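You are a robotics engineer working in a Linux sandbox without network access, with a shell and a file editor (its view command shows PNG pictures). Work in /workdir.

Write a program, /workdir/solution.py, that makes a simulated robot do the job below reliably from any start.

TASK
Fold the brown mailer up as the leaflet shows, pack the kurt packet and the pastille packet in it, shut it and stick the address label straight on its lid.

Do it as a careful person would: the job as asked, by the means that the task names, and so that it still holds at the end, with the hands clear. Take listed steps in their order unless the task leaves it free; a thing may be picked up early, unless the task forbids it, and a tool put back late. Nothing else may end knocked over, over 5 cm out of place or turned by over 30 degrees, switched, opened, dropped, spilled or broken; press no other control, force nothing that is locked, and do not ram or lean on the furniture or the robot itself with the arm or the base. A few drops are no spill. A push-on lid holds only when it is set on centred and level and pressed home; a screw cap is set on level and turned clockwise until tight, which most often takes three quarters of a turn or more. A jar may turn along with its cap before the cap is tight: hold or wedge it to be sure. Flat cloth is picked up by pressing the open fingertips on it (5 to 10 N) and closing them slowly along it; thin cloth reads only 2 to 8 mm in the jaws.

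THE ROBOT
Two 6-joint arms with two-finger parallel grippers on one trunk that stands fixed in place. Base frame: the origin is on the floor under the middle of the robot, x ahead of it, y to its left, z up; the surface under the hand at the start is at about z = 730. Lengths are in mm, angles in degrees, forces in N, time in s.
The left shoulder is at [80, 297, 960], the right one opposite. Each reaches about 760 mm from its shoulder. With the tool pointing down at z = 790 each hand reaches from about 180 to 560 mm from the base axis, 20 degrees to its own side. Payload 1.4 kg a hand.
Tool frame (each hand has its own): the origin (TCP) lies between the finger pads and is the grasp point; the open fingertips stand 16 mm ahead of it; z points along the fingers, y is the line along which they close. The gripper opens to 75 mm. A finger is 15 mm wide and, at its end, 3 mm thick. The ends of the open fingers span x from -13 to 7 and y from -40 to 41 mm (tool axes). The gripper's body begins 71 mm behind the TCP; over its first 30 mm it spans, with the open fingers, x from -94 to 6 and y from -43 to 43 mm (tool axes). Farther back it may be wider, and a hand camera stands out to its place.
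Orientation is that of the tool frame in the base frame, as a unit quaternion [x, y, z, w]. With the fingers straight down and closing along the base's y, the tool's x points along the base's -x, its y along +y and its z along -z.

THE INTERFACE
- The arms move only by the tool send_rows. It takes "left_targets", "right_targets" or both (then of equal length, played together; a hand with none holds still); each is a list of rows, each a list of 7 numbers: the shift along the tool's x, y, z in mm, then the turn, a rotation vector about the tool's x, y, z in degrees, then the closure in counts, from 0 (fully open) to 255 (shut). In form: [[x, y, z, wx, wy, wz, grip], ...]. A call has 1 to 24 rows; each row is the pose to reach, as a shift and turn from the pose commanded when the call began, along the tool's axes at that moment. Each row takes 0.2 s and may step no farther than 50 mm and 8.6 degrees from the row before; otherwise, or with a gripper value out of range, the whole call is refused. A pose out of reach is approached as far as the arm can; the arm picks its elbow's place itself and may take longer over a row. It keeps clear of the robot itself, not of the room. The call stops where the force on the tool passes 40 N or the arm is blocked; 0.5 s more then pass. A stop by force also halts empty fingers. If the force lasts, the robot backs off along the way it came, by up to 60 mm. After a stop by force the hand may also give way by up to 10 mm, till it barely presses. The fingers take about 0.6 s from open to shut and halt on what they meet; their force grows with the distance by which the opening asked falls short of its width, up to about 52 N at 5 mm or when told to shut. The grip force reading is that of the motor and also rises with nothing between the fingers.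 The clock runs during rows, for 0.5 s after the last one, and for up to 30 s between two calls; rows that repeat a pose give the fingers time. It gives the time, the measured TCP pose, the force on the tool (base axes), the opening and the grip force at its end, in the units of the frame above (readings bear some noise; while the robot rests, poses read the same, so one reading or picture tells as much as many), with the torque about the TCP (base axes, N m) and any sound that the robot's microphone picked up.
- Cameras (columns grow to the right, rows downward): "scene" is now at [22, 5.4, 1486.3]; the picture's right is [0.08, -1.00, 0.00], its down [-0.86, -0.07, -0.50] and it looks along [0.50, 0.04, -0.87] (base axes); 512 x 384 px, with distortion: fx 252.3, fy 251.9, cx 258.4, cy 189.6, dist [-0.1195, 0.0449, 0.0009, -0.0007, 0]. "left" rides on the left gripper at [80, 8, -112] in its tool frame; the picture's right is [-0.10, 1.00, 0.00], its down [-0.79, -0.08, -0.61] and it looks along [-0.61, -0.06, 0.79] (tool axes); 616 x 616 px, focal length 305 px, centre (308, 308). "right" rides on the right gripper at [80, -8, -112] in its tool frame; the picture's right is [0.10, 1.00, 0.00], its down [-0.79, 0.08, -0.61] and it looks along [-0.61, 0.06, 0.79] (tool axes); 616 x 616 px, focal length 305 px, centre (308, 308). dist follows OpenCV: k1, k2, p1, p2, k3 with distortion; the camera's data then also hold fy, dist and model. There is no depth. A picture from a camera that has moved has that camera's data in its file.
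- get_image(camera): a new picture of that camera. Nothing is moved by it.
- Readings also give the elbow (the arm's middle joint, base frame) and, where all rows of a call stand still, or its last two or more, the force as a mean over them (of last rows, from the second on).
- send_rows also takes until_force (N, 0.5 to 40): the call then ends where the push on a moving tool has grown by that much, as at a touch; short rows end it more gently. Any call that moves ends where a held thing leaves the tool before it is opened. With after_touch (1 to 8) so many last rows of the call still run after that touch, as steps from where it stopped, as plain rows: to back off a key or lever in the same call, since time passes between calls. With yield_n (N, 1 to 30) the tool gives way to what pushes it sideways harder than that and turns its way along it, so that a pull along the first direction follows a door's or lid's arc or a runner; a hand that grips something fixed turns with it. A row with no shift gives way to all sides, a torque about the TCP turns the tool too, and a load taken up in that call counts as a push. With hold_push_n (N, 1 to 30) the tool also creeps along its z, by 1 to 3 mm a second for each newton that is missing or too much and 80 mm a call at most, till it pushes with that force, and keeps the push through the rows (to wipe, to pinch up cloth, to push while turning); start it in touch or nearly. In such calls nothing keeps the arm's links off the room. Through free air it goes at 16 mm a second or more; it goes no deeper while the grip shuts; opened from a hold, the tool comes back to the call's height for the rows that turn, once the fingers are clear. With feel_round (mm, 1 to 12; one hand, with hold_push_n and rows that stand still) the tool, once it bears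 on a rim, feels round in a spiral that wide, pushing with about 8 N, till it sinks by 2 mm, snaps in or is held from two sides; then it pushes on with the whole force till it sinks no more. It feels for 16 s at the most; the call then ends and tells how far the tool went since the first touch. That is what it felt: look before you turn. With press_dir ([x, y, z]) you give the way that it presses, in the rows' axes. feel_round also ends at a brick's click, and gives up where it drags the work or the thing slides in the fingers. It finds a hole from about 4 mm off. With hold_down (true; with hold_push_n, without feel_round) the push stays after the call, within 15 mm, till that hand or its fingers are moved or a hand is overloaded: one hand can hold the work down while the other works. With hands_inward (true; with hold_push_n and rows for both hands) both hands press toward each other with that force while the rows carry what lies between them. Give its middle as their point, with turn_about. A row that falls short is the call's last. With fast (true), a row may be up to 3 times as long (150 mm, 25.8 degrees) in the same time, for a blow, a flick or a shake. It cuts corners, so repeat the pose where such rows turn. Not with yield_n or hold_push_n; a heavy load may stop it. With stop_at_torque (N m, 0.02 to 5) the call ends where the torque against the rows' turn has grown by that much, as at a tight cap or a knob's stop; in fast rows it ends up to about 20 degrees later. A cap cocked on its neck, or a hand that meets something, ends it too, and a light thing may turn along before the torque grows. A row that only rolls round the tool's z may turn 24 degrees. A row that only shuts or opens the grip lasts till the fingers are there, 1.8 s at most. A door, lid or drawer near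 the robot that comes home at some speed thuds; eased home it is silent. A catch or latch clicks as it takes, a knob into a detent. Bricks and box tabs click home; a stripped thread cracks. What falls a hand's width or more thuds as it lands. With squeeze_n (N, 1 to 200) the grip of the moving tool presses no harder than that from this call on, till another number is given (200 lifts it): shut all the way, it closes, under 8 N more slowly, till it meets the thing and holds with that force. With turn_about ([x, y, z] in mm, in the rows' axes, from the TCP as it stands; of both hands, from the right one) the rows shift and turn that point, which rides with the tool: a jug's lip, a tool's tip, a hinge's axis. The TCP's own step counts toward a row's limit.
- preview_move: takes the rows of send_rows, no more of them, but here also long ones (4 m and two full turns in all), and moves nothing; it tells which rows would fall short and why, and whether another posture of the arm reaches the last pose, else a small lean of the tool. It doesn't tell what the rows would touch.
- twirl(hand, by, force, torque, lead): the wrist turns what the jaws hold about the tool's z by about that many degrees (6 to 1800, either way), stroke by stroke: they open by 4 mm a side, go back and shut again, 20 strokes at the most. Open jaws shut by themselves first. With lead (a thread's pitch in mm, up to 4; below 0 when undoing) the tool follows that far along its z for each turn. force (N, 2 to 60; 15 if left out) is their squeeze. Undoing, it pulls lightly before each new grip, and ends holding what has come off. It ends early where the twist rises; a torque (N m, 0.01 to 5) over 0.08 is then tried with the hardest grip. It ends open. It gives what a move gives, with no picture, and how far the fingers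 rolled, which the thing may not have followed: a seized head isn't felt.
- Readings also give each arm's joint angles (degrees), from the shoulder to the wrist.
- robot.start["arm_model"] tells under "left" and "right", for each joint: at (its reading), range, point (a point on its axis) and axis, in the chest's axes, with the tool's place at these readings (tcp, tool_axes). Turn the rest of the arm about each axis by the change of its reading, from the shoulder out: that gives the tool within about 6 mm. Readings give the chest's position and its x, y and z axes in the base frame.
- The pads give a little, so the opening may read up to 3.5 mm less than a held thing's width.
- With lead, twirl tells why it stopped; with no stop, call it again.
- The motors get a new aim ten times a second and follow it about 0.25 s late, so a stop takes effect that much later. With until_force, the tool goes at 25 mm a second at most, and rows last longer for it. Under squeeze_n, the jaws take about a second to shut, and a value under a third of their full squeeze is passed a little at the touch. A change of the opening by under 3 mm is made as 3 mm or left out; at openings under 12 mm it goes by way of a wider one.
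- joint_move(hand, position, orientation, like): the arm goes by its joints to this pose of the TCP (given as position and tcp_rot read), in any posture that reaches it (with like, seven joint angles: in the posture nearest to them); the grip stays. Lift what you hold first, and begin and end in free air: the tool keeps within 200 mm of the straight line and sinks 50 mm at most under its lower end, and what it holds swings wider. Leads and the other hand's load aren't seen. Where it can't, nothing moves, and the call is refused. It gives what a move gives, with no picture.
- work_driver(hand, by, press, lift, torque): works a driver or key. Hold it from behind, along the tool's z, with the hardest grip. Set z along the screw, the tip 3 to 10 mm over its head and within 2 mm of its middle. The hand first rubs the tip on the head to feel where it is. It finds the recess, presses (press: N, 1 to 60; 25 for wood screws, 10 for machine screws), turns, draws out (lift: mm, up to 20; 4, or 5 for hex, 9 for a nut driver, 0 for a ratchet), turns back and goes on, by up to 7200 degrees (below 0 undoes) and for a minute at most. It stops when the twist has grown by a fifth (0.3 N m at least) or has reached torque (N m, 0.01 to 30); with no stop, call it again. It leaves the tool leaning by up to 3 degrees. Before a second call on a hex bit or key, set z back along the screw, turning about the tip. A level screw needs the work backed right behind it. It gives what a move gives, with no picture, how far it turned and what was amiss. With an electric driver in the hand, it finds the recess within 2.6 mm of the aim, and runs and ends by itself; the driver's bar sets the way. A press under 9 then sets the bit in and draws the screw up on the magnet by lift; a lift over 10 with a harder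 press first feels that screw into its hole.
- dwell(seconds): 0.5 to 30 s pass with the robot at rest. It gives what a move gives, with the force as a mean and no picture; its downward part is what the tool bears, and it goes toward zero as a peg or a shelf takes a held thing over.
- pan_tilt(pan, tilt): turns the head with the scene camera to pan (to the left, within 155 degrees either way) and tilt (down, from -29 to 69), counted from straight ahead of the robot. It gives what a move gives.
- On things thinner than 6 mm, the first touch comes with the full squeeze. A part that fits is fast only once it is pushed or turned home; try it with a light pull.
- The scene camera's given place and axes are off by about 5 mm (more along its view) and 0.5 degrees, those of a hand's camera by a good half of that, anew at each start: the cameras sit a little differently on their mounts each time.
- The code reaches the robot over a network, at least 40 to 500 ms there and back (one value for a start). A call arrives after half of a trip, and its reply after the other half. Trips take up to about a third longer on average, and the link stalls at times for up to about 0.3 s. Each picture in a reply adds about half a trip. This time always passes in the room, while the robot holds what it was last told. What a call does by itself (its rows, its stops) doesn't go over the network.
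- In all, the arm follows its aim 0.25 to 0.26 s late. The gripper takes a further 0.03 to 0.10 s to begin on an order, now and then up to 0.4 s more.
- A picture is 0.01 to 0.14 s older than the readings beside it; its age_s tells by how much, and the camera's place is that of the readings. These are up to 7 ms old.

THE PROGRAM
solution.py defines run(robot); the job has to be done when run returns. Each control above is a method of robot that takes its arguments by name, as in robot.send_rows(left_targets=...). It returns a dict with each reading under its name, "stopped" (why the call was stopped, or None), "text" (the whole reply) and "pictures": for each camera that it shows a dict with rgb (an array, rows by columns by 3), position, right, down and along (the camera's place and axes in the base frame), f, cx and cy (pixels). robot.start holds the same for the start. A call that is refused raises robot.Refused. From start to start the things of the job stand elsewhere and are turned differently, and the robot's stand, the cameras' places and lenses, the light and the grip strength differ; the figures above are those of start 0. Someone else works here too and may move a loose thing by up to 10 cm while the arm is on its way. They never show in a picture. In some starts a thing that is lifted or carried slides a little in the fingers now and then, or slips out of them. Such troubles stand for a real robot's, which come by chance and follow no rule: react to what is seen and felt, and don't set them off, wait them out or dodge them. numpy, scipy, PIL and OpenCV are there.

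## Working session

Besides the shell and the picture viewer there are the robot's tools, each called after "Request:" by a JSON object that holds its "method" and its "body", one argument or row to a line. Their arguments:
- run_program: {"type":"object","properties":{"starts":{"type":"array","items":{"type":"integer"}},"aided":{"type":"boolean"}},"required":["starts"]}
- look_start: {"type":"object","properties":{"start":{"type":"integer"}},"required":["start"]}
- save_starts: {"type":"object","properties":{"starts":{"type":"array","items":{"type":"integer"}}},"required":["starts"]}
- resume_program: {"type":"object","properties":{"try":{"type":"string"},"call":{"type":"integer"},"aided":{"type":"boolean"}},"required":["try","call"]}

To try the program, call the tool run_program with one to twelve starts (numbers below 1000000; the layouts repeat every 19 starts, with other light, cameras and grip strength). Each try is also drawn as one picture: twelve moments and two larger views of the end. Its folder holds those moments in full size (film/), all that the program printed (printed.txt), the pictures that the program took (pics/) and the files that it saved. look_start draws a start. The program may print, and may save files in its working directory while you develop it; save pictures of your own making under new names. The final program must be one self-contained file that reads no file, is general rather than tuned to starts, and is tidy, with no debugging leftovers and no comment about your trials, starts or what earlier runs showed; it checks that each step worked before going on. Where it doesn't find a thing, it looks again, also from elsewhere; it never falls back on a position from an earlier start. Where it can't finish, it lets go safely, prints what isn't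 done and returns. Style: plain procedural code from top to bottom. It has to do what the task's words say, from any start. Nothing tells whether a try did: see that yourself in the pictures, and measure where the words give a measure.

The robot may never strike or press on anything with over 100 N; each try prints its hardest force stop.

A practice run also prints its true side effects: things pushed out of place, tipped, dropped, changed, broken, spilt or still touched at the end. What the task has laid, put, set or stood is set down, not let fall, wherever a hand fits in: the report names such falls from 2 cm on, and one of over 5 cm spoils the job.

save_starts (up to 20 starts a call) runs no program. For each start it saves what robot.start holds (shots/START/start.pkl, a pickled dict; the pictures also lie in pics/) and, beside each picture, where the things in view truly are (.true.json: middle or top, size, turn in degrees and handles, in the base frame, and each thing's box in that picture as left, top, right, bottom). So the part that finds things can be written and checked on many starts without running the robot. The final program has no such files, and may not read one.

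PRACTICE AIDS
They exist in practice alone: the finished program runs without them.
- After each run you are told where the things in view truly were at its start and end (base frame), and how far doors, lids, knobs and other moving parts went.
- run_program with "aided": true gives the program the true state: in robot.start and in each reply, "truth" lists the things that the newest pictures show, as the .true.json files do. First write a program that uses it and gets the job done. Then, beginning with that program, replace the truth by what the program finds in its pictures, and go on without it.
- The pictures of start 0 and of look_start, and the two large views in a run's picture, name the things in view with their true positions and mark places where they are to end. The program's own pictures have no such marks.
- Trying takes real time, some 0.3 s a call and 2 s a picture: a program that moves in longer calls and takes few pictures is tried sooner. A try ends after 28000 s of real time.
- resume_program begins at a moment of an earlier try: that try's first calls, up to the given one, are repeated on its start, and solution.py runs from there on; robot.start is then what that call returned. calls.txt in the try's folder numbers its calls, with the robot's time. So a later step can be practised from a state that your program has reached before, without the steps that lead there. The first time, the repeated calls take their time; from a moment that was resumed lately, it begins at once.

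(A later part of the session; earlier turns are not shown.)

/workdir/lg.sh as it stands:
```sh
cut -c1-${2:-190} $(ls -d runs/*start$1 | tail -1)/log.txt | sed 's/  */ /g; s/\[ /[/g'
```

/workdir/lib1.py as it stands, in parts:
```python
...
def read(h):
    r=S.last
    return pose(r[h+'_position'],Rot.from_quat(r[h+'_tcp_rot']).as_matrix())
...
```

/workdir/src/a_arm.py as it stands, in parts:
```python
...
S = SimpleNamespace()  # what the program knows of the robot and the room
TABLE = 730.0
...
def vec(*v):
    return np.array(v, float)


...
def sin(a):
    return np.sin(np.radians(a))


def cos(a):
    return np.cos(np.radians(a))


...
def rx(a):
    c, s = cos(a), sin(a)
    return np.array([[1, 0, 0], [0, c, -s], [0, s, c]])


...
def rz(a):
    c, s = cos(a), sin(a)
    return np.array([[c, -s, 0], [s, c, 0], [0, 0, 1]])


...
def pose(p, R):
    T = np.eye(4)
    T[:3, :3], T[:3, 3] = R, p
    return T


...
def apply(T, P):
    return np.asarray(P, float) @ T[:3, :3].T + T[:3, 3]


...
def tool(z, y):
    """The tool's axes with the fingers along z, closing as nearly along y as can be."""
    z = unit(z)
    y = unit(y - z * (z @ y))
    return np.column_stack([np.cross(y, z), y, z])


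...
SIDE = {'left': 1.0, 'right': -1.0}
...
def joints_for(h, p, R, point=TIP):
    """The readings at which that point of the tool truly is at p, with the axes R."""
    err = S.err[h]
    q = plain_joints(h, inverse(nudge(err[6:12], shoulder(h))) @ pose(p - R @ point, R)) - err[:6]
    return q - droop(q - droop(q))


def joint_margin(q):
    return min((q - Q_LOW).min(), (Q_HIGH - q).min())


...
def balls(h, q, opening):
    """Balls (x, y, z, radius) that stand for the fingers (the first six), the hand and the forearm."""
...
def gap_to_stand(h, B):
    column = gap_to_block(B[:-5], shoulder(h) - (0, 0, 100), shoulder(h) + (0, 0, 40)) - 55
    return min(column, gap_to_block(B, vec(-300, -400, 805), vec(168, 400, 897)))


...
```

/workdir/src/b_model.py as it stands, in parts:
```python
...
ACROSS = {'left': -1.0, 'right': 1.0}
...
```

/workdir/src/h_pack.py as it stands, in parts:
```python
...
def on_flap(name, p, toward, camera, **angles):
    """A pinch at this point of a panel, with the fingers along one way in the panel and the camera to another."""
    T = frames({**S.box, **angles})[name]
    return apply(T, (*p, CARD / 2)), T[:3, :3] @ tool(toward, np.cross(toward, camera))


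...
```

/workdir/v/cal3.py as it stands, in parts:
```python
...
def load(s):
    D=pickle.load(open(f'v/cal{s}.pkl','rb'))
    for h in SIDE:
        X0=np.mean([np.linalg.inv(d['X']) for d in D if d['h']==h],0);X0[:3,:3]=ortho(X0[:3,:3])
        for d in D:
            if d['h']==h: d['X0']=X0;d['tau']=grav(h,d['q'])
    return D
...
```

Request:
{"method": "resume_program", "body": {
  "try": "054_start56",
  "call": 159,
  "aided": true
}}

```text
start 56: the program ran to its end; ended at 465 s after 111 calls; force stops 0; side effects: none; picture: runs/060_start56/film.png
truly, at the start (base frame, mm): brown mailer middle [443.0, 67.0, 731.0], turned -123.0 degrees; kurt packet middle [291.0, 396.0, 740.0], turned -94.0 degrees; brown mailer inside top [446.0, 65.0, 733.0], turned -123.0 degrees; pastille packet middle [337.0, 253.0, 739.0], turned 94.0 degrees; address label middle [480.0, -373.0, 805.0], turned -71.0 degrees; brown mailer right front ear middle [296.0, 15.0, 731.0], turned to -0.0 degrees (shut 90.0, open 0.0); brown mailer right inner wall middle [333.0, -99.0, 731.0], turned to 0.0 degrees (shut 90.0, open 0.0); brown mailer right wall top middle [352.0, -71.0, 731.0], turned to 0.0 degrees (shut 90.0, open 0.0); brown mailer right outer wall middle [371.0, -42.0, 731.0], turned to 0.0 degrees (shut 90.0, open 0.0); brown mailer front wall middle [363.0, 119.0, 731.0], turned to 0.0 degrees (shut 90.0, open 0.0); brown mailer right back ear middle [453.0, -88.0, 731.0], turned to 0.0 degrees (shut 90.0, open 0.0); brown mailer left front ear middle [432.0, 222.0, 731.0], turned to -0.0 degrees (shut 90.0, open 0.0); brown mailer back wall middle [522.0, 14.0, 731.0], turned to -0.0 degrees (shut 90.0, open 0.0); brown mailer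 left outer wall middle [514.0, 175.0, 731.0], turned to 0.0 degrees (shut 90.0, open 0.0); brown mailer left wall top middle [533.0, 204.0, 731.0], turned to 0.0 degrees (shut 90.0, open 0.0); brown mailer right lid wing middle [541.0, -130.0, 731.0], turned to 0.0 degrees (shut 90.0, open 0.0)
truly, at the end (base frame, mm): brown mailer middle [540.0, 83.0, 731.0], turned -62.0 degrees; kurt packet middle [513.0, 109.0, 743.0], turned -62.0 degrees; pastille packet middle [549.0, 46.0, 742.0], turned 118.0 degrees; address label middle [480.0, -373.0, 805.0], turned -71.0 degrees; brown mailer left lid wing middle [496.0, 159.0, 803.0], turned to 88.3 degrees (shut 90.0, open 0.0); brown mailer left wall top middle [496.0, 167.0, 795.0], turned to 84.5 degrees (shut 90.0, open 0.0); brown mailer left outer wall middle [494.0, 170.0, 763.0], turned to 89.6 degrees (shut 90.0, open 0.0); brown mailer left inner wall middle [498.0, 164.0, 764.0], turned to 94.8 degrees (shut 90.0, open 0.0); brown mailer tuck flap middle [477.0, 49.0, 865.0], turned to 0.9 degrees (shut 90.0, open 0.0); brown mailer lid middle [548.0, 87.0, 824.0], turned to 61.6 degrees (shut 90.0, open 0.0); brown mailer right lid wing middle [578.0, 4.0, 803.0], turned to 88.3 degrees (shut 90.0, open 0.0); brown mailer right wall top middle [585.0, -1.0, 795.0], turned to 86.3 degrees (shut 90.0, open 0.0); label feeder middle [511.0, -362.0, 767.0], turned -71.0 degrees; brown mailer front wall middle [484.0, 53.0, 763.0], turned to 90.1 degrees (shut 90.0, open 0.0); brown mailer right outer wall middle [587.0, -4.0, 763.0], turned to 89.6 degrees (shut 90.0, open 0.0); brown mailer right inner wall middle [583.0, 3.0, 764.0], turned to 93.0 degrees (shut 90.0, open 0.0)
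truly, parts that move: brown mailer right front ear turns from 90 (shut) to 0 (open) degrees: -0 at the start, -0 to 90 on the way, 89.6 at the end; brown mailer right inner wall turns from 90 (shut) to 0 (open) degrees: 0 at the start, 0 to 109.8 on the way, 93 at the end; brown mailer right wall top turns from 90 (shut) to 0 (open) degrees: 0 at the start, 0 to 99.6 on the way, 86.3 at the end; brown mailer right outer wall turns from 90 (shut) to 0 (open) degrees: 0 at the start, 0 to 90.4 on the way, 89.6 at the end; brown mailer front wall turns from 90 (shut) to 0 (open) degrees: 0 at the start, 0 to 91.6 on the way, 90.1 at the end; brown mailer right back ear turns from 90 (shut) to 0 (open) degrees: 0 at the start, 0 to 92.5 on the way, 89.6 at the end; brown mailer left front ear turns from 90 (shut) to 0 (open) degrees: -0 at the start, -0 to 90 on the way, 89.6 at the end; brown mailer back wall turns from 90 (shut) to 0 (open) degrees: -0 at the start, -0 to 91.2 on the way, 90.6 at the end
```

```bash
cd /workdir; sh lg.sh 56 210 | sed 's/aim//g; s/ row[0-9]*//' | grep -avE "shares|places|stroke|park" | head -90
```

```text
RESTORED /workdir/ck/56_271.4.pkl 271.4
 pinched l t283.4 o89.9 t71.2 i108.9 F87.4 B89.7 tab x91.7 z3.5 tip [-97 -17 24] tilt -1 w8.5 g58 boxtilt 0
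 TEXT 286.9 ['heard: click, click']
 cocked l t286.9 o90.4 t81.3 i99.0 F87.2 B89.5 tab x91.6 z2.2 tip [-100 -12 12] tilt 11 w18.0 g7 boxtilt 0
 let go l t288.7 o89.6 t81.4 i97.9 F88.0 B89.5 tab x90.5 z2.3 tip [-91 -38 98] tilt 5 w28.1 g0 boxtilt 0
 seated l t293.7 o89.6 t86.2 i93.1 F88.0 B89.5 tab x90.4 z1.7 tip [-94 -11 121] tilt -1 w40.0 g0 boxtilt 0
CHECKPOINT rollL 293.7
 {beR90, oR33, feR86, tL86, iL93, feL90, oL90, B90, beL90}
 LOOK 14 t307 share 0.72 x 436±0.2(436) y 47±0.4(45) yaw -91±0.1(-90)
CHECKPOINT change 307.0
 {tL86, feL90, iL95, oL90, beL90, F88, B90}
 pinched r t318.5 o90.0 t70.3 i109.8 F87.1 B89.0 tab x91.7 z3.6 tip [95 -16 24] tilt 0 w8.6 g36 boxtilt 0
 TEXT 321.9 ['heard: click, click']
 cocked r t321.9 o90.4 t79.8 i100.6 F87.3 B89.0 tab x91.7 z2.4 tip [98 -15 17] tilt 12 w17.6 g8 boxtilt 0
 let go r t324.1 o89.6 t80.3 i99.0 F89.0 B89.0 tab x90.5 z2.4 tip [93 -39 97] tilt 6 w27.7 g0 boxtilt 0
 seated r t329.2 o89.6 t86.5 i92.8 F89.1 B89.0 tab x90.4 z1.7 tip [93 -10 118] tilt -1 w39.8 g0 boxtilt 0
 LOOK 15 t339 share 0.97 x 466±0.1(463) y 37±0.2(36) yaw -90±0.1(-89)
CHECKPOINT rollR 338.6
 {tR86, tL85, oR90, iR93, oL90, iL95, beR90, F89, lid-2}
 grip 54.7 [361. 312. 735.] 22.9
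 put kurt packet None {'centre': [466.0, 62.0, 743.0], 'yaw': -91.0, 'tilt': 0}
 grip 47.9 [434. 410.5 735. ] 21.2
 put pastille packet None {'centre': [461.0, -1.0, 742.0], 'yaw': 90.0, 'tilt': 0}
 LOOK 16 t391 share 0.94 x 467±0.1(463) y 37±0.1(36) yaw -89±0.1(-89)
CHECKPOINT pack 390.6
 {tR86, tL85, oR90, oL90, iR93, iL95, beR90, lid-2}
 t396.3 B89.0 lid-0.2 tuck-1.0 wL-1.0 wR0.0 box [462. 35. -88.] 732.0 0 l[-123 74 148] off[5 0 2] rot[0 0 0] f[1 10 3] r[121 69 147] off[-5 0 2] rot[0 0 1] f[4 -15 0]
 t398.5 B89.0 lid-1.4 tuck-1.0 wL50.5 wR54.0 box [462. 35. -87.] 731.0 0 l[-109 44 148] off[2 1 2] rot[1 0 -2] f[1 10 2] r[106 37 149] off[-3 2 3] rot[1 0 2] f[-1 8 2]
 t400.7 B89.0 lid-1.0 tuck-1.0 wL94.9 wR100.3 box [462. 34. -86.] 731.0 0 l[-86 38 148] off[-3 2 2] rot[0 0 0] f[-7 -7 0] r[80 32 148] off[1 4 2] rot[1 0 0] f[8 -8 1]
 t401.7 B89.0 lid6.7 tuck-1.0 wL94.6 wR100.8 box [461. 34. -86.] 731.0 0 l[-86 25 143] off[-3 0 3] rot[0 0 -1] f[4 5 4] r[81 18 143] off[2 2 4] rot[0 0 -1] f[-2 5 4]
 t402.8 B89.0 lid17.0 tuck-1.0 wL94.2 wR101.6 box [462. 34. -86.] 732.0 0 l[-87 11 133] off[-3 -1 4] rot[0 1 -1] f[2 3 3] r[81 4 135] off[3 1 6] rot[0 1 -1] f[-2 3 5]
 t403.9 B89.0 lid29.5 tuck-1.0 wL95.0 wR102.3 box [466. 36. -86.] 731.0 0 l[-86 0 121] off[-3 2 3] rot[1 1 0] f[0 0 9] r[82 -8 123] off[3 3 6] rot[1 2 -2] f[3 -2 9]
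 t404.9 B89.0 lid38.9 tuck-1.0 wL95.7 wR101.9 box [467. 37. -87.] 732.0 0 l[-86 -10 110] off[-3 3 4] rot[1 1 0] f[2 1 5] r[82 -15 113] off[2 3 8] rot[1 2 -2] f[3 -2 10]
 t405.9 B89.0 lid43.1 tuck-1.0 wL96.2 wR101.2 box [468. 38. -87.] 731.0 0 l[-85 -13 105] off[-3 3 6] rot[1 0 0] f[1 3 5] r[82 -19 109] off[1 2 9] rot[2 3 -1] f[2 -2 9]
 felt lid 35.46159313593841
 t406.9 B89.0 lid42.5 tuck-1.0 wL94.0 wR99.5 box [468. 39. -87.] 731.0 0 l[-86 -13 105] off[-4 3 5] rot[2 0 0] f[1 1 8] r[86 -19 109] off[3 3 9] rot[2 3 -2] f[1 -3 12]
 felt lid 35.52305351843511
 t407.9 B89.0 lid42.5 tuck-1.0 wL93.9 wR99.2 box [468. 39. -87.] 731.0 0 l[-87 -13 104] off[-5 4 5] rot[2 1 0] f[2 0 10] r[86 -19 108] off[3 3 9] rot[2 2 -2] f[1 -3 12]
CHECKPOINT wings 407.9
 {wR99, wL94, tR86, tL85, iR93, oR90, iL95, oL90, lid42, beR90}
 t409.5 B89.0 lid42.5 tuck-1.0 wL87.5 wR87.6 box [465. 40. -89.] 731.0 0 r[97 -18 96] off[4 -2 -4] rot[0 0 0] f[-1 1 -5] l[-90 -13 105] off[-4 3 6] rot[2 -1 0] f[2 0 8]
 t411.2 B91.0 lid42.4 tuck-1.0 wL87.5 wR87.6 box [465. 40. -89.] 731.0 0 r[156 -55 153] off[-1 2 6] rot[1 1 0] f[-4 2 -2] l[-91 -13 105] off[-4 3 6] rot[2 -1 1] f[1 -2 7]
 t417.0 B89.0 lid42.4 tuck-9.6 wL87.4 wR87.6 box [471. 44. -87.] 733.0 1 r[58 -39 185] off[-5 -6 -7] rot[-2 0 1] f[1 -4 0]
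 t418.4 B89.0 lid42.4 tuck-6.9 wL87.6 wR87.6 box [469. 45. -88.] 731.0 0 r[61 -41 181] off[-3 -6 -7] rot[-1 0 1] f[-1 2 4]
 t419.8 B91.1 lid41.9 tuck-5.6 wL87.5 wR87.5 box [469. 45. -88.] 731.0 0 l[-84 -18 104] off[0 -1 1] rot[0 0 -1] f[2 1 -6]
 t421.5 B89.0 lid41.8 tuck-5.4 wL87.5 wR87.5 box [469. 45. -88.] 731.0 0 l[-148 -51 161] off[-1 5 9] rot[2 -1 0] f[4 4 -1]
 t422.9 B89.0 lid46.2 tuck6.4 wL87.9 wR87.9 box [471. 44. -87.] 732.0 0 r[61 -52 171] off[-2 -13 -13] rot[-5 0 2] f[1 0 6]
 t424.3 B89.0 lid55.1 tuck16.2 wL88.2 wR88.2 box [481. 45. -86.] 732.0 0 r[59 -68 152] off[-3 -18 -23] rot[-9 0 3] f[2 0 4]
 t425.7 B89.0 lid60.7 tuck10.0 wL88.3 wR88.3 box [479. 42. -88.] 732.0 0 r[59 -75 142] off[-1 -12 -22] rot[-6 -1 1] f[0 3 2]
 t427.1 B89.0 lid66.9 tuck2.6 wL88.5 wR88.5 box [476. 38. -89.] 731.0 0 r[58 -82 131] off[1 -2 -10] rot[-3 -1 0] f[0 2 6]
 t429.1 B89.0 lid45.0 tuck4.9 wL87.9 wR87.8 box [478. 41. -89.] 731.0 0 r[59 -66 166] off[-2 3 7] rot[1 1 0] f[-1 -2 -3]
 t430.5 B89.0 lid47.3 tuck5.1 wL87.9 wR87.9 box [478. 41. -89.] 731.0 0 r[123 -97 168] off[1 2 -1] rot[0 0 -1] f[-1 3 -6]
 t431.6 B89.0 lid47.3 tuck5.1 wL87.9 wR87.9 box [478. 41. -89.] 731.0 0 l[-150 -65 158] off[1 2 5] rot[1 0 -1] f[4 3 -2] r[123 -102 167] off[0 -3 -1] rot[0 0 0] f[-3 2 -7]
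 LOOK 17 t432 share 0.79 x 481±0.2(478) y 44±0.1(41) yaw -87±0.2(-89)
CHECKPOINT tuck 431.6
 {wL88, wR88, tL85, tR86, tuck5, feR90, feL90, oR90, oL90, iR93, iL95, lid47}
 t437.4 B91.2 lid49.0 tuck5.1 wL88.0 wR88.0 box [478. 41. -89.] 731.0 0 l[-46 47 88] off[-2 0 -2] rot[0 0 -1] f[1 10 4] r[27 -88 160] off[1 -4 3] rot[0 0 0] f[8 -13 -2]
 t438.4 B91.2 lid55.6 tuck5.6 wL88.2 wR88.2 box [482. 42. -86.] 731.0 0 r[26 -100 144] off[4 -5 4] rot[-1 -1 0] f[-4 4 5] l[-44 44 86] off[-3 0 -4] rot[0 1 0] f[2 9 3]
 t439.4 B91.2 lid63.7 tuck6.6 wL88.4 wR88.4 box [497. 48. -80.] 731.0 0 r[27 -112 120] off[11 -1 -6] rot[-1 -2 -1] f[1 -5 6] l[-41 35 84] off[-8 3 -5] rot[1 2 0] f[1 7 2]
 t440.4 B91.2 lid68.1 tuck7.4 wL88.5 wR88.5 box [505. 53. -76.] 731.0 0 r[25 -117 106] off[12 -4 -6] rot[-1 -2 0] f[6 -16 1] l[-39 30 83] off[-11 4 -6] rot[1 3 0] f[1 5 2]
 t441.6 B91.2 lid73.3 tuck5.5 wL88.6 wR88.6 box [516. 58. -72.] 732.0 0 r[24 -121 92] off[13 -9 -10] rot[-3 -2 -1] f[-2 7 1] l[-35 20 82] off[-11 4 -7] rot[1 3 0] f[2 6 3]
 t443.2 B91.2 lid73.7 tuck1.6 wL88.6 wR88.6 box [528. 63. -65.] 731.0 0 r[25 -115 92] off[21 -7 -7] rot[-2 -3 -2] f[0 6 0] l[-32 16 82] off[-9 11 -7] rot[2 2 1] f[5 9 2]
 t444.6 B91.2 lid75.2 tuck-0.4 wL88.6 wR88.6 box [530. 64. -64.] 731.0 0 r[29 -113 91] off[22 -11 -11] rot[-3 -3 -2] f[-1 3 -2] l[-33 12 81] off[-9 10 -6] rot[2 2 1] f[4 9 5]
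 t445.7 B91.2 lid82.9 tuck-4.3 wL88.8 wR88.8 box [525. 69. -62.] 731.0 0 r[30 -116 73] off[22 -12 -13] rot[-4 -3 -2] f[1 -3 3] l[-31 9 74] off[-13 8 -9] rot[2 3 1] f[5 10 7]
 t446.7 B91.2 lid88.2 tuck-5.3 wL89.0 wR89.0 box [523. 69. -62.] 731.0 0 r[29 -116 59] off[22 -9 -10] rot[-3 -3 -3] f[1 -2 4] l[-32 8 69] off[-13 8 -10] rot[2 3 1] f[5 11 9]
 t447.7 B91.2 lid88.2 tuck-2.0 wL89.0 wR89.0 box [523. 69. -62.] 731.0 0 r[28 -116 57] off[22 -7 -6] rot[-2 -3 -3] f[3 -3 4] l[-32 9 69] off[-13 10 -9] rot[2 3 1] f[5 9 11]
 t449.9 B91.2 lid88.2 tuck-1.5 wL89.0 wR89.0 box [522. 69. -62.] 731.0 0 r[5 -80 133] off[1 15 10] rot[4 0 -1] f[2 -8 0] l[-31 10 69] off[-13 10 -8] rot[2 3 1] f[3 6 8]
 t450.7 B91.2 lid88.2 tuck-1.5 wL89.0 wR89.0 box [522. 69. -62.] 731.0 0 r[5 -97 106] off[1 -2 -1] rot[-1 0 0] f[0 1 4] l[-31 10 69] off[-13 10 -8] rot[2 3 1] f[3 6 9]
 t452.4 B91.2 lid87.8 tuck13.2 wL89.0 wR89.0 box [521. 68. -63.] 742.0 9 r[10 -120 53] off[5 -27 -21] rot[-6 -1 1] f[0 -2 6] l[-15 15 103] off[0 6 -3] rot[1 0 0] f[-2 -3 -4]
 t453.6 B91.2 lid87.7 tuck2.9 wL89.0 wR89.0 box [511. 63. -61.] 774.0 42 r[11 -140 17] off[9 -58 -52] rot[-12 -1 1] f[-2 -1 3] l[-67 58 128] off[-1 6 3] rot[0 0 0] f[6 9 0]
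 t455.2 B90.6 lid61.6 tuck0.9 wL88.3 wR88.3 box [540. 83. -62.] 731.0 0 r[3 -110 143] off[-5 7 4] rot[1 1 1] f[1 0 -4]
 t458.6 B89.0 lid61.6 tuck0.9 wL88.3 wR88.3 box [540. 83. -62.] 731.0 0 l[-188 -12 151] off[-1 2 1] rot[0 0 -1] f[4 9 0] r[181 -182 151] off[5 0 1] rot[0 0 0] f[-4 -10 -2]
 LOOK 18 t459 share 0.49 x 538±0.4(540) y 80±0.3(83) yaw -67±0.4(-62)
 end t458.6 B89.0 lid61.6 tuck0.9 wL88.3 wR88.3 box [540. 83. -62.] 731.0 0 l[-188 -12 151] off[-1 2 1] rot[0 0 -1] f[4 9 0] r[181 -182 151] off[5 0 1] rot[0 0 0] f[-4 -10 -2]
 later t458.6 B89.0 lid61.6 tuck0.9 wL88.3 wR88.3 box [540. 83. -62.] 731.0 0 l[-188 -12 151] off[-1 2 1] rot[0 0 -1] f[4 9 0] r[181 -182 151] off[5 0 1] rot[0 0 0] f[-4 -10 -2]
CHECKPOINT enter 458.6
 {wL88, tL84, oL90, iL95, lid62, wR88, tR86, F90, oR90, iR93}
```

```bash
cd /workdir; for d in runs/*; do echo "$d $(stat -c %y $d/calls.txt 2>/dev/null | cut -c9-19) $(tail -1 $d/calls.txt 2>/dev/null | cut -c1-40)"; done | awk '{print $1,$2,$3,$4,$5,$6,$7}' | tail -62
```

```text
runs/021_start28 01 00:00:00 23 28.0 s get_image
runs/021_start29 01 00:00:00 23 24.0 s get_image
runs/021_start37 01 00:00:00 23 24.3 s get_image
runs/022_start22 01 00:00:00 95 119.6 s get_image
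runs/022_start29 01 00:00:00 100 146.4 s get_image
runs/022_start37 01 00:00:00 100 145.8 s get_image
runs/023_start117 01 00:00:00 2 2.4 s get_image
runs/023_start60 01 00:00:00 2 2.5 s get_image
runs/023_start79 01 00:00:00 2 2.5 s get_image
runs/023_start98 01 00:00:00 2 2.4 s get_image
runs/024_start29 01 00:00:00 72 108.2 s get_image
runs/025_start117 01 00:00:00 27 39.8 s get_image
runs/025_start60 01 00:00:00 32 36.5 s get_image
runs/025_start98 01 00:00:00 25 32.0 s send_rows
runs/026_start29 01 00:00:00 77 115.2 s send_rows
runs/027_start61 01 00:00:00 82 137.5 s send_rows
runs/028_start68 01 00:00:00 24 27.4 s send_rows
runs/028_start80 01 00:00:00 56 79.5 s send_rows
runs/029_start41 01 00:00:00 68 99.3 s get_image
runs/029_start56 01 00:00:00 32 50.0 s send_rows
runs/030_start41 01 00:00:00 90 139.2 s send_rows
runs/031_start24 01 00:00:00 69 114.4 s send_rows
runs/031_start29 01 00:00:00 55 96.5 s send_rows
runs/031_start56 01 00:00:00 61 101.9 s send_rows
runs/032_start41 01 00:00:00 100 151.2 s send_rows
runs/033_start41 01 00:00:00 55 84.1 s get_image
runs/034_start41 01 00:00:00 75 116.5 s get_image
runs/035_start41 01 00:00:00 77 125.8 s send_rows
runs/036_start41 01 00:00:00 86 140.3 s send_rows
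runs/037_start41 01 00:00:00 95 154.4 s send_rows
runs/038_start41 01 00:00:00 142 229.7 s get_image
runs/039_start41 01 00:00:00 175 273.9 s get_image
runs/040_start24 01 00:00:00 100 167.4 s get_image
runs/040_start41 01 00:00:00 63 101.4 s get_image
runs/040_start56 01 00:00:00 69 120.3 s send_rows
runs/041_start24 01 00:00:00 100 166.0 s send_rows
runs/041_start29 01 00:00:00 105 195.6 s send_rows
runs/041_start41 01 00:00:00 58 96.2 s send_rows
runs/041_start56 01 00:00:00 103 174.5 s send_rows
runs/042_start24 01 00:00:00 177 297.2 s get_image
runs/043_start24 01 00:00:00 145 250.2 s send_rows
runs/044_start56 01 00:00:00 111 159.9 s get_image
runs/045_start24 01 00:00:00 175 299.5 s get_image
runs/046_start24 01 00:00:00 173 298.1 s get_image
runs/047_start56 01 00:00:00 189 323.6 s get_image
runs/048_start56 01 00:00:00 117 193.5 s get_image
runs/049_start24 01 00:00:00 174 301.6 s get_image
runs/050_start41 01 00:00:00 68 94.9 s send_rows
runs/051_start29 01 00:00:00 116 213.8 s send_rows
runs/051_start41 01 00:00:00 166 293.4 s send_rows
runs/051_start56 01 00:00:00 181 313.3 s get_image
runs/052_start56 01 00:00:00 191 328.4 s get_image
runs/053_start56 01 00:00:00 183 326.0 s send_rows
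runs/054_start29 01 00:00:00 138 254.6 s send_rows
runs/054_start41 01 00:00:00 191 322.8 s get_image
runs/054_start56 01 00:00:00 174 291.4 s get_image
runs/055_start56 01 00:00:00 175 291.6 s get_image
runs/056_start56 01 00:00:00 175 293.5 s get_image
runs/057_start56 01 00:00:00 198 332.0 s get_image
runs/058_start56 01 00:00:00 245 427.7 s send_rows
runs/059_start56 01 00:00:00 223 371.0 s get_image
runs/060_start56 01 00:00:00 270 465.2 s get_image
```

View /workdir/runs/060_start56/film.png

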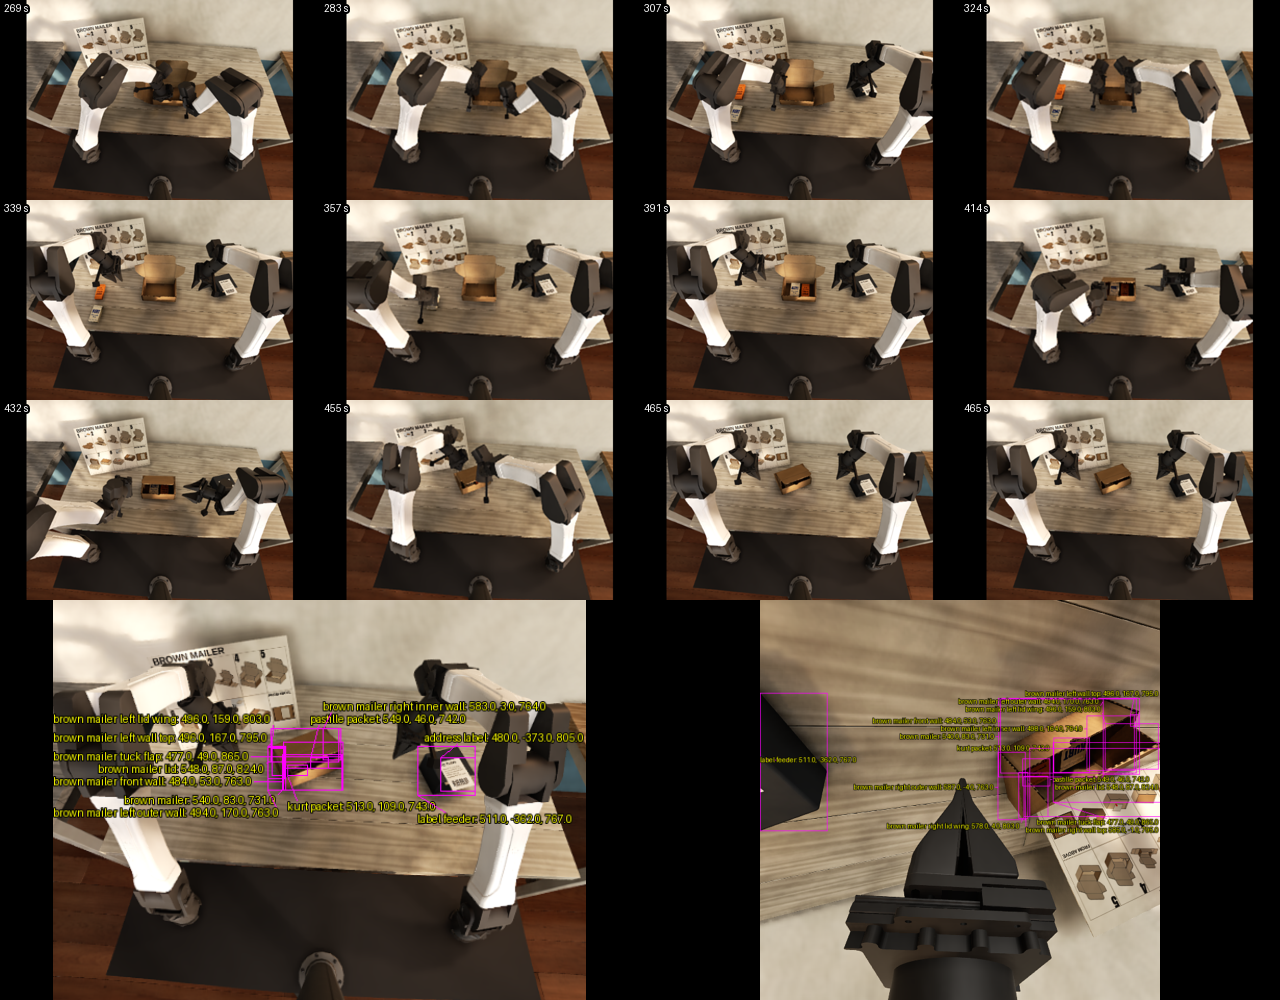

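```bash
cd /workdir; cat v/load.py; cat > v/tuck3.py <<'E'
exec(open('v/load.py').read())
import pickle,glob
f=sorted(glob.glob('ck/56_390*.pkl'))[-1];vars(S).update(pickle.load(open(f,'rb')))
base=dict(S.box)
for (x,y,yaw) in [(465,38,-89),(490,38,-90),(465,0,-90),(465,38,-100),(465,38,-80)]:
  print('box',x,y,yaw)
  S.box={**base,'x':x,'y':y,'yaw':yaw}
  for h in SIDE:
    s=ACROSS[h]
    for cam in (1,-1):
      for b in (55,63,70,78,85,92,100,110,120):
        row=''
        for tot in range(40,150,8):
            p,R=on_flap('tuck',(s*60,284),vec(-s*sin(b),-cos(b),0),vec(0,cam,0),lid=38,tuck=tot-38)
            q=joints_for(h,p,R);B=balls(h,q,0)
            m=joint_margin(q);low=(B[6:,2]-B[6:,3]).min()-TABLE
            row+='%5d%s'%(m,'!' if low<8 or gap_to_stand(h,B)<10 else ' ')
        if sum(int(v.strip('!'))>0 for v in row.split())>=4: print(' ',h[0],cam,'%3d'%b,row)
E
python3 v/tuck3.py | cut -c1-120
```

```text
import os,glob,sys;os.chdir('/workdir')
for _f in sorted(glob.glob('src/[a-y]_*.py'))+['src/dev.py']: exec(compile(open(_f).read(),_f,'exec'))
say=print
box 465 38 -89
  l 1  55    20    20    21    22    19     6    -6   -18   -28   -37   -45   -51   -56   -61!
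  l 1  63    20    21    22    23    21     9    -2   -12   -22   -31   -38   -45   -51   -56 
  l 1  70    18    18    19    19    19    12     2    -7   -16   -25   -32   -39   -45   -51 
  l 1  78    10    10    10    11    11    11     6    -1    -9   -17   -24   -31   -37   -43 
  l 1  85     3     4     4     4     4     4     4     4    -1    -6   -12   -17   -23   -28 
  l -1  55    38    30    24    18    14    -4   -22!  -36!  -46!  -52   -57   -60!  -62!  -63!
  l -1  63    33    30    25    20    13    -3   -19   -32   -41   -48   -53   -57!  -59!  -61!
  l -1  70    23    25    26    22    12    -2   -16   -27   -36   -44   -49   -53   -56!  -58!
  l -1  78    13    14    15    15    11     0   -11   -21   -30   -36   -42   -46   -50!  -52!
  l -1  85     5     6     6     6     7     0    -7   -15   -22   -27   -32   -36   -39   -41 
  l -1 100   -88   -80   -72   -63   -53   -43   -33   -22   -11     0     3     4     4     4 
  r 1  55    11    13    16    18    18     6    -3   -13   -22   -29   -36   -41   -45   -49!
  r 1  63    10    13    15    18    18     9     0    -8   -16   -23   -29   -34   -39   -43 
  r 1  70     8    11    14    17    19    11     3    -3   -10   -16   -22   -27   -32   -36 
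  r 1  78     2     6    10    14    18    12     7     2    -3    -7   -12   -16   -21   -25 
  r 1  85    -9    -3     2     8    14    13    10     7     4     1     0    -3    -5    -8 
  r 1  92   -31   -23   -14    -5     4     8     8     8     8     8     8     8     9     9 
  r 1 100   -51   -57   -59   -51   -40   -22     0     1     1     3     4     5     7     8 
  r 1 110   -56! -125! -123  -126  -114  -100   -82   -62   -44   -17     2    10    12    14 
  r -1  55    45    38    32    28    15     0   -13   -25   -34   -41   -45   -48!  -50!  -51!
  r -1  63    43    37    32    26    12     0   -12   -23   -31   -37   -42   -45!  -47!  -48!
  r -1  70    34    36    33    22    10     0   -11   -20   -27   -33   -37   -40   -43!  -44!
  r -1  78    24    26    27    18     8     0    -8   -15   -21   -26   -30   -33   -35   -36!
  r -1  85    17    18    17    11     5     0    -6   -10   -14   -18   -20   -22   -23   -24 
box 490 38 -90
  l 1  55    22    22    23    23    24    11     0   -12   -22   -31   -39   -45   -51   -55!
  l 1  63    22    23    23    24    25    15     3    -7   -16   -25   -33   -40   -46   -51 
  l 1  70    17    17    18    18    18    18     7    -2   -11   -20   -27   -35   -41   -47 
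  l 1  78     9     9     9     9    10    10    10     3    -4   -12   -20   -27   -34   -40 
  l 1  85     2     3     3     3     3     3     3     3     2    -3    -9   -16   -21   -27 
  l -1  55    41    36    30    24    18     1   -15   -28   -39   -46   -51   -55!  -57!  -58!
  l -1  63    31    32    31    26    17     2   -12   -25   -34   -42   -47   -51!  -54!  -56!
  l -1  70    22    23    23    24    17     3    -9   -20   -30   -37   -43   -48   -51!  -54!
  l -1  78    12    12    13    13    14     5    -5   -15   -24   -31   -37   -42   -46!  -49!
  l -1  85     4     4     4     5     5     5    -1    -9   -16   -23   -28   -32   -36   -39 
  r 1  55    11    13    16    18    21    10     0    -9   -17   -25   -31   -36   -41   -45!
  r 1  63    10    12    15    18    20    12     3    -4   -11   -18   -24   -30   -34   -39 
  r 1  70     7    10    13    16    20    14     7     0    -6   -12   -17   -22   -27   -32 
  r 1  78     1     5     9    13    17    16    11     5     0    -3    -8   -12   -16   -20 
  r 1  85    -9    -3     2     8    13    15    14    11     8     6     3     0    -1    -3 
  r 1  92   -31   -22   -14    -4     4     8     8     8     8     8     9     9     9     9 
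  r 1 100   -52   -58   -57   -49   -37   -19     1     1     2     3     4     6     7     9 
  r -1  55    50    43    37    32    18     4    -9   -20   -29   -36   -41   -44!  -46!  -47!
  r -1  63    43    42    37    29    16     3    -8   -18   -26   -32   -37   -40!  -42!  -44!
  r -1  70    34    36    36    25    14     3    -6   -15   -22   -28   -32   -36   -38!  -40!
  r -1  78    25    26    27    20    12     3    -4   -11   -17   -21   -25   -28   -30   -32!
  r -1  85    17    18    19    14     8     3    -2    -6   -10   -13   -16   -18   -19   -19 
  r -1  92     5     4     2     1     0     0     0     0     0     0    -4   -13   -22   -31 
box 465 0 -90
  l 1  55    14    16    17    19    19     6    -5   -15   -25   -33   -40   -46   -51   -55!
  l 1  63    14    15    17    19    19     9     0   -10   -18   -26   -33   -39   -45   -49 
  l 1  70    12    14    16    18    20    11     2    -5   -13   -20   -26   -32   -38   -43 
  l 1  78     7    10    13    15    15    13     7     0    -5   -11   -16   -22   -27   -32 
  l 1  85    -4     0     5     8     8     8     9     6     3     0    -4    -7   -11   -14 
  l 1  92   -36   -27   -17    -7     2     2     2     2     2     2     2     2     3     3 
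  l 1 100   -55   -58   -61  -117  -111  -101   -74   -18    -1     0     1     2     3     4 
  l -1  55    40    33    27    22    15    -1   -17!  -30!  -40   -47   -51   -54!  -56!  -58!
  l -1  63    37    33    27    23    13    -2   -15   -27   -36   -43   -48   -51!  -53!  -55!
  l -1  70    28    30    29    24    11    -1   -13   -23   -32   -38   -43   -46   -49!  -51!
  l -1  78    18    19    20    20     9     0   -10   -18   -25   -31   -35   -39   -41   -43!
  l -1  85    10    11    11    12     6     0    -6   -12   -17   -21   -25   -27   -29   -30 
  l -1 110   -94   -87   -80   -72   -63   -53   -42   -31   -19    -7     4     8     6     5 
  r 1  55    16    17    19    21    17     5    -6   -17   -26   -34   -40   -46   -51   -55!
  r 1  63    15    17    18    20    18     7    -2   -11   -20   -27   -34   -40   -45   -50 
  r 1  70    13    15    17    19    19     9     1    -6   -14   -21   -27   -33   -39   -44 
  r 1  78     8    11    13    16    17    11     5    -1    -7   -13   -18   -24   -29   -33 
  r 1  85    -4     0     5    10    10    11     7     4     0    -3    -6   -10   -13   -17 
  r 1  92   -38   -29   -19   -10     0     3     4     4     4     4     4     4     5     5 
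  r 1 100   -56   -59   -62  -117  -111  -102   -84   -37     0     1     3     4     5     6 
  r -1  55    41    34    28    23    13    -3   -19!  -31!  -40   -47   -51   -54!  -56!  -57!
  r -1  63    39    34    28    24    11    -3   -17   -28   -37   -43   -48   -51!  -53!  -55!
  r -1  70    30    31    30    23     9    -3   -15   -25   -33   -39   -43   -47   -49!  -51!
  r -1  78    20    21    22    18     7    -2   -11   -19   -26   -32   -36   -40   -42   -44!
  r -1  85    12    13    13    11     4    -2    -9   -14   -19   -23   -26   -29   -31   -32 
  r -1 110   -94   -88   -80   -72   -64   -54   -44   -32   -21    -9     2    11     9     7 
box 465 38 -100
  l 1  55    27    26    25    24    23    20     3   -11   -24   -35   -44   -52   -58!  -63!
  l 1  63    19    17    16    15    15    14     9    -6   -20   -32   -42   -51   -57   -63!
  l 1  70    12    11    10     9     8     7     7    -3   -19   -33   -44   -52   -59   -65 
  l 1  78     5     4     3     2     1     0     0    -6   -30   -46   -56   -64   -69  -109 
  l -1  55    30    30    30    26    22     5   -13   -29   -42   -51   -57!  -62!  -65!  -67!
  l -1  63    22    21    21    21    20     9    -9   -25   -38   -48   -56   -61!  -65!  -68!
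  l -1  70    13    13    12    11    11    11    -4   -21   -36   -48   -56   -63!  -68!  -71!
  r 1  55     0     4     8    12     9    -1   -11   -20   -27   -34   -40   -44   -48   -51!
  r 1  63     0     3     7    12     8     0    -7   -15   -21   -27   -32   -37   -41   -44 
  r 1  70    -3     1     6    11     7     1    -4   -10   -15   -20   -25   -29   -32   -36 
  r 1  78    -8    -2     3     8     6     2    -1    -4    -8   -11   -15   -18   -20   -23 
  r 1  85   -15    -8    -1     5     5     3     2     0    -1    -2    -4    -5    -7    -8 
  r 1  92   -26   -18    -9    -1     2     3     5     6     7     8     9    10    11    11 
  r 1 100   -44   -35   -25   -14    -6     0     7    12    13    14    15    16    17    19 
  r 1 110   -54   -60   -56   -48   -37   -23     0     3     5     7    10    13    16    19 
  r 1 120   -53!  -54!  -56! -124! -120  -120   -91   -48    -2     9    12    16    19    23 
  r -1  55    40    35    30    26    13     0   -14!  -25!  -34!  -40!  -45   -48!  -50!  -51!
  r -1  63    37    32    28    21     8    -4   -15!  -25!  -33!  -38   -42   -45   -47!  -48!
  r -1  70    35    31    26    15     4    -5   -15   -23   -30   -35   -39   -41   -43!  -44!
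  r -1  78    32    25    17     9     0    -7   -14   -20   -26   -30   -33   -35   -36   -36 
  r -1  85    18    13     8     2    -2    -7   -12   -17   -20   -23   -25   -26   -26   -26 
box 465 38 -80
  l 1  55     8    10    13    15     9    -3   -14   -25   -34   -42   -48   -53   -57   -61!
  l 1  63     7     9    12    15     9     0   -10   -19   -27   -34   -40   -45   -50   -54 
  l 1  70     5     8    11    14     9     1    -6   -13   -20   -26   -32   -37   -42   -47 
  l 1  78     0     3     7    12     9     3    -1    -7   -12   -17   -21   -26   -30   -34 
  l 1  85   -10    -4     1     7     7     4     1    -1    -3    -6    -8   -11   -13   -15 
  l 1  92   -30   -22   -13    -4     0     2     4     6     7     7     8     8     8     8 
  l 1 100   -56   -59   -51   -41   -31   -19     0     0     1     2     3     4     6     8 
  l 1 110   -67!  -71! -108  -102   -94   -82   -62   -34    -7     4     6     8    10    12 
  l -1  55    32    26    20    15    10    -8!  -25!  -38!  -47!  -54!  -58!  -60!  -61!  -62!
  l -1  63    30    24    19    15     5   -10!  -25!  -36!  -45!  -51!  -54   -57!  -58!  -59!
  l -1  70    28    23    19    16     2   -10   -23!  -33!  -41!  -46   -50   -53   -54!  -55!
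  l -1  78    25    24    21    10     0   -10   -20   -28   -34   -39   -42   -45   -46   -47!
  l -1  85    17    17    10     3    -3   -10   -16   -22   -26   -29   -32   -34   -34   -35 
  r 1  55    23    24    24    25    26    15     3    -7   -17   -26   -33   -40   -45!  -49!
  r 1  63    24    24    25    25    26    18     7    -2   -12   -20   -28   -35   -40   -45 
  r 1  70    19    19    19    20    20    20    11     1    -7   -15   -23   -30   -36   -41 
  r 1  78    11    11    11    11    12    12    12     6    -1    -9   -16   -23   -29   -35 
  r 1  85     4     5     5     5     5     5     5     5     4    -1    -8   -13   -19   -25 
  r -1  55    42    40    37    32    20     4   -10   -22   -32   -40   -45   -49!  -51!  -53!
  r -1  63    32    33    34    34    20     5    -7   -19   -29   -36   -42   -46!  -49!  -51!
  r -1  70    23    24    25    26    20     7    -5   -15   -24   -32   -38   -42!  -46!  -48!
  r -1  78    14    14    15    15    15     9    -1   -11   -19   -26   -32   -37   -41!  -44!
  r -1  85     6     6     6     7     7     7     0    -7   -14   -19   -25   -29   -32   -35 
```

```bash
cd /workdir; cat > v/label1.py <<'E'
exec(open('v/load.py').read())
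import pickle,glob
f=sorted(glob.glob('ck/56_390*.pkl'))[-1];vars(S).update(pickle.load(open(f,'rb')))
S.err['right']=np.zeros(18)
L=pickle.load(open('v/layouts.pkl','rb'))
def grip(T,beta,gamma,cam):
    M=T[:3,:3]@rx(-beta)
    z=M@vec(-sin(gamma),cos(gamma),0)
    return apply(T,(0,-36,0)),tool(z,cam*M[:,2])
def spare(p,R,w=40):
    q=joints_for('right',p,R);B=balls('right',q,w)
    return min(4*(joint_margin(q)-3),gap_to_stand('right',B)-8,(B[6:,2]-B[6:,3]).min()-TABLE-8)
lid=pose((470+2,38,TABLE+69),rz(-90))
for cam in(1,-1):
  print('lid cam',cam)
  for beta in (28,35,45,55,65): print('  ',beta,[(g,int(spare(*grip(lid,beta,g,cam),10))) for g in range(-60,91,15)])
for k in range(19):
    t=L[k]['address label'];T=pose(t['centre'],rz(t['yaw']));out=[]
    for cam in(1,-1):
      for g in range(-60,76,15):
        for beta in (28,35,42,50,58,66,75):
            p,R=grip(T,beta,g,cam)
            s=min(spare(p,R),spare(p-25*T[:3,1],R))
            if s>0: out.append('%d/%d:%d'%(cam,g,beta));break
    print(k,t['centre'][:2],t['yaw'],' '.join(out))
E
python3 v/label1.py | cut -c1-260
```

```text
lid cam 1
   28 [(-60, -205), (-45, -149), (-30, -240), (-15, -107), (0, -29), (15, 10), (30, 31), (45, 24), (60, 9), (75, -5), (90, -18)]
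   35 [(-60, -195), (-45, -189), (-30, -221), (-15, -115), (0, -44), (15, -4), (30, 18), (45, 27), (60, 9), (75, -8), (90, -39)]
   45 [(-60, -185), (-45, -236), (-30, -197), (-15, -116), (0, -58), (15, -20), (30, 1), (45, 12), (60, 9), (75, -12), (90, -80)]
   55 [(-60, -210), (-45, -244), (-30, -174), (-15, -112), (0, -64), (15, -31), (30, -11), (45, -2), (60, -7), (75, -36), (90, -120)]
   65 [(-60, -253), (-45, -209), (-30, -152), (-15, -103), (0, -65), (15, -37), (30, -20), (45, -14), (60, -24), (75, -62), (90, -160)]
lid cam -1
   28 [(-60, -186), (-45, -108), (-30, -46), (-15, 52), (0, 46), (15, 30), (30, 23), (45, 29), (60, 17), (75, -9), (90, -43)]
   35 [(-60, -173), (-45, -96), (-30, -46), (-15, 62), (0, 71), (15, 54), (30, 45), (45, 44), (60, 37), (75, 13), (90, -39)]
   45 [(-60, -160), (-45, -89), (-30, -46), (-15, 75), (0, 91), (15, 92), (30, 81), (45, 65), (60, 37), (75, 9), (90, -32)]
   55 [(-60, -153), (-45, -88), (-30, -46), (-15, 86), (0, 105), (15, 107), (30, 99), (45, 69), (60, 37), (75, 5), (90, -24)]
   65 [(-60, -151), (-45, -93), (-30, -46), (-15, 15), (0, 118), (15, 119), (30, 106), (45, 73), (60, 37), (75, 1), (90, -31)]
0 [431.0, -371.0] -67.0 1/-60:50 1/-45:50 1/-30:35 1/-15:28 1/0:28 1/15:28 1/30:28 1/45:35 -1/-60:50 -1/-45:58 -1/-30:50
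1 [361.0, -331.0] -74.0 1/-60:66 1/-45:66 1/-30:66 1/-15:58 1/0:50 1/15:50 1/30:50 1/45:35 1/60:35 -1/-60:50 -1/-45:66 -1/-30:66 -1/-15:66 -1/0:58
2 [325.0, -392.0] -61.0 1/0:66 1/15:28 1/30:28 1/45:50
3 [405.0, -359.0] -104.0 1/-30:50 1/-15:50 1/0:50 1/15:50 1/30:35 1/45:28 1/60:28 -1/-60:28 -1/-45:28 -1/-30:28 -1/-15:35 -1/0:42 -1/15:50 -1/30:50 -1/45:66
4 [384.0, -403.0] -77.0 1/-60:66 1/-45:66 1/-30:50 1/-15:35 1/0:35 1/15:42 1/30:28 1/45:28 -1/-60:58 -1/-45:58 -1/-30:58 -1/-15:58
5 [495.0, -280.0] -128.0 1/30:35 1/45:42 1/60:50 -1/-30:28 -1/-15:28 -1/0:28 -1/15:28 -1/30:28 -1/45:35 -1/60:50 -1/75:58
6 [553.0, -481.0] -81.0 1/-60:28 1/-45:28 1/-30:28 1/-15:28 1/0:28 1/15:28 1/30:28 -1/-60:28 -1/-45:28 -1/-30:28 -1/-15:28 -1/0:28
7 [314.0, -317.0] -108.0 -1/-60:50 -1/-45:58 -1/-30:58 -1/-15:58 -1/0:75 -1/30:75
8 [448.0, -530.0] -114.0 1/-45:28 1/-30:28 1/-15:35 1/0:28 1/15:28 1/30:28 1/45:28 1/60:28 -1/-60:28 -1/-45:28 -1/-30:28 -1/-15:28 -1/0:28 -1/15:35 -1/30:28
9 [534.0, -424.0] -60.0 1/-60:35 1/-45:28 1/-30:28 1/-15:28 1/0:28 1/15:28 -1/-45:35 -1/-30:28
10 [439.0, -247.0] -73.0 1/-45:35 1/-30:42 1/-15:42 1/0:35 1/15:28 1/30:28 1/45:28 1/60:28 -1/-60:28 -1/-45:28 -1/-30:42 -1/-15:35 -1/0:42 -1/15:42
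11 [314.0, -393.0] -55.0 1/0:75 1/15:28 1/30:28 1/45:58
12 [418.0, -325.0] -64.0 1/-60:58 1/-45:58 1/-30:50 1/-15:35 1/0:28 1/15:28 1/30:28 1/45:28 -1/-60:58 -1/-45:58 -1/-30:58 -1/-15:50
13 [277.0, -508.0] -86.0 1/0:28 1/15:28 1/30:28 1/45:58
14 [358.0, -437.0] -60.0 1/-45:58 1/-30:58 1/-15:58 1/0:28 1/15:28 1/30:35
15 [295.0, -416.0] -111.0 1/30:58 1/45:58 1/60:50 -1/-60:58 -1/-45:58 -1/-30:58 -1/-15:66 -1/0:75
16 [301.0, -404.0] -74.0 1/0:75 1/15:58 1/30:28 1/45:28
17 [298.0, -365.0] -120.0 -1/-60:50 -1/-45:58 -1/-30:58 -1/-15:58 -1/0:75
18 [480.0, -373.0] -71.0 1/-60:42 1/-45:42 1/-30:35 1/-15:28 1/0:28 1/15:28 1/30:28 1/45:28 -1/-60:35 -1/-45:35 -1/-30:35 -1/-15:35
```

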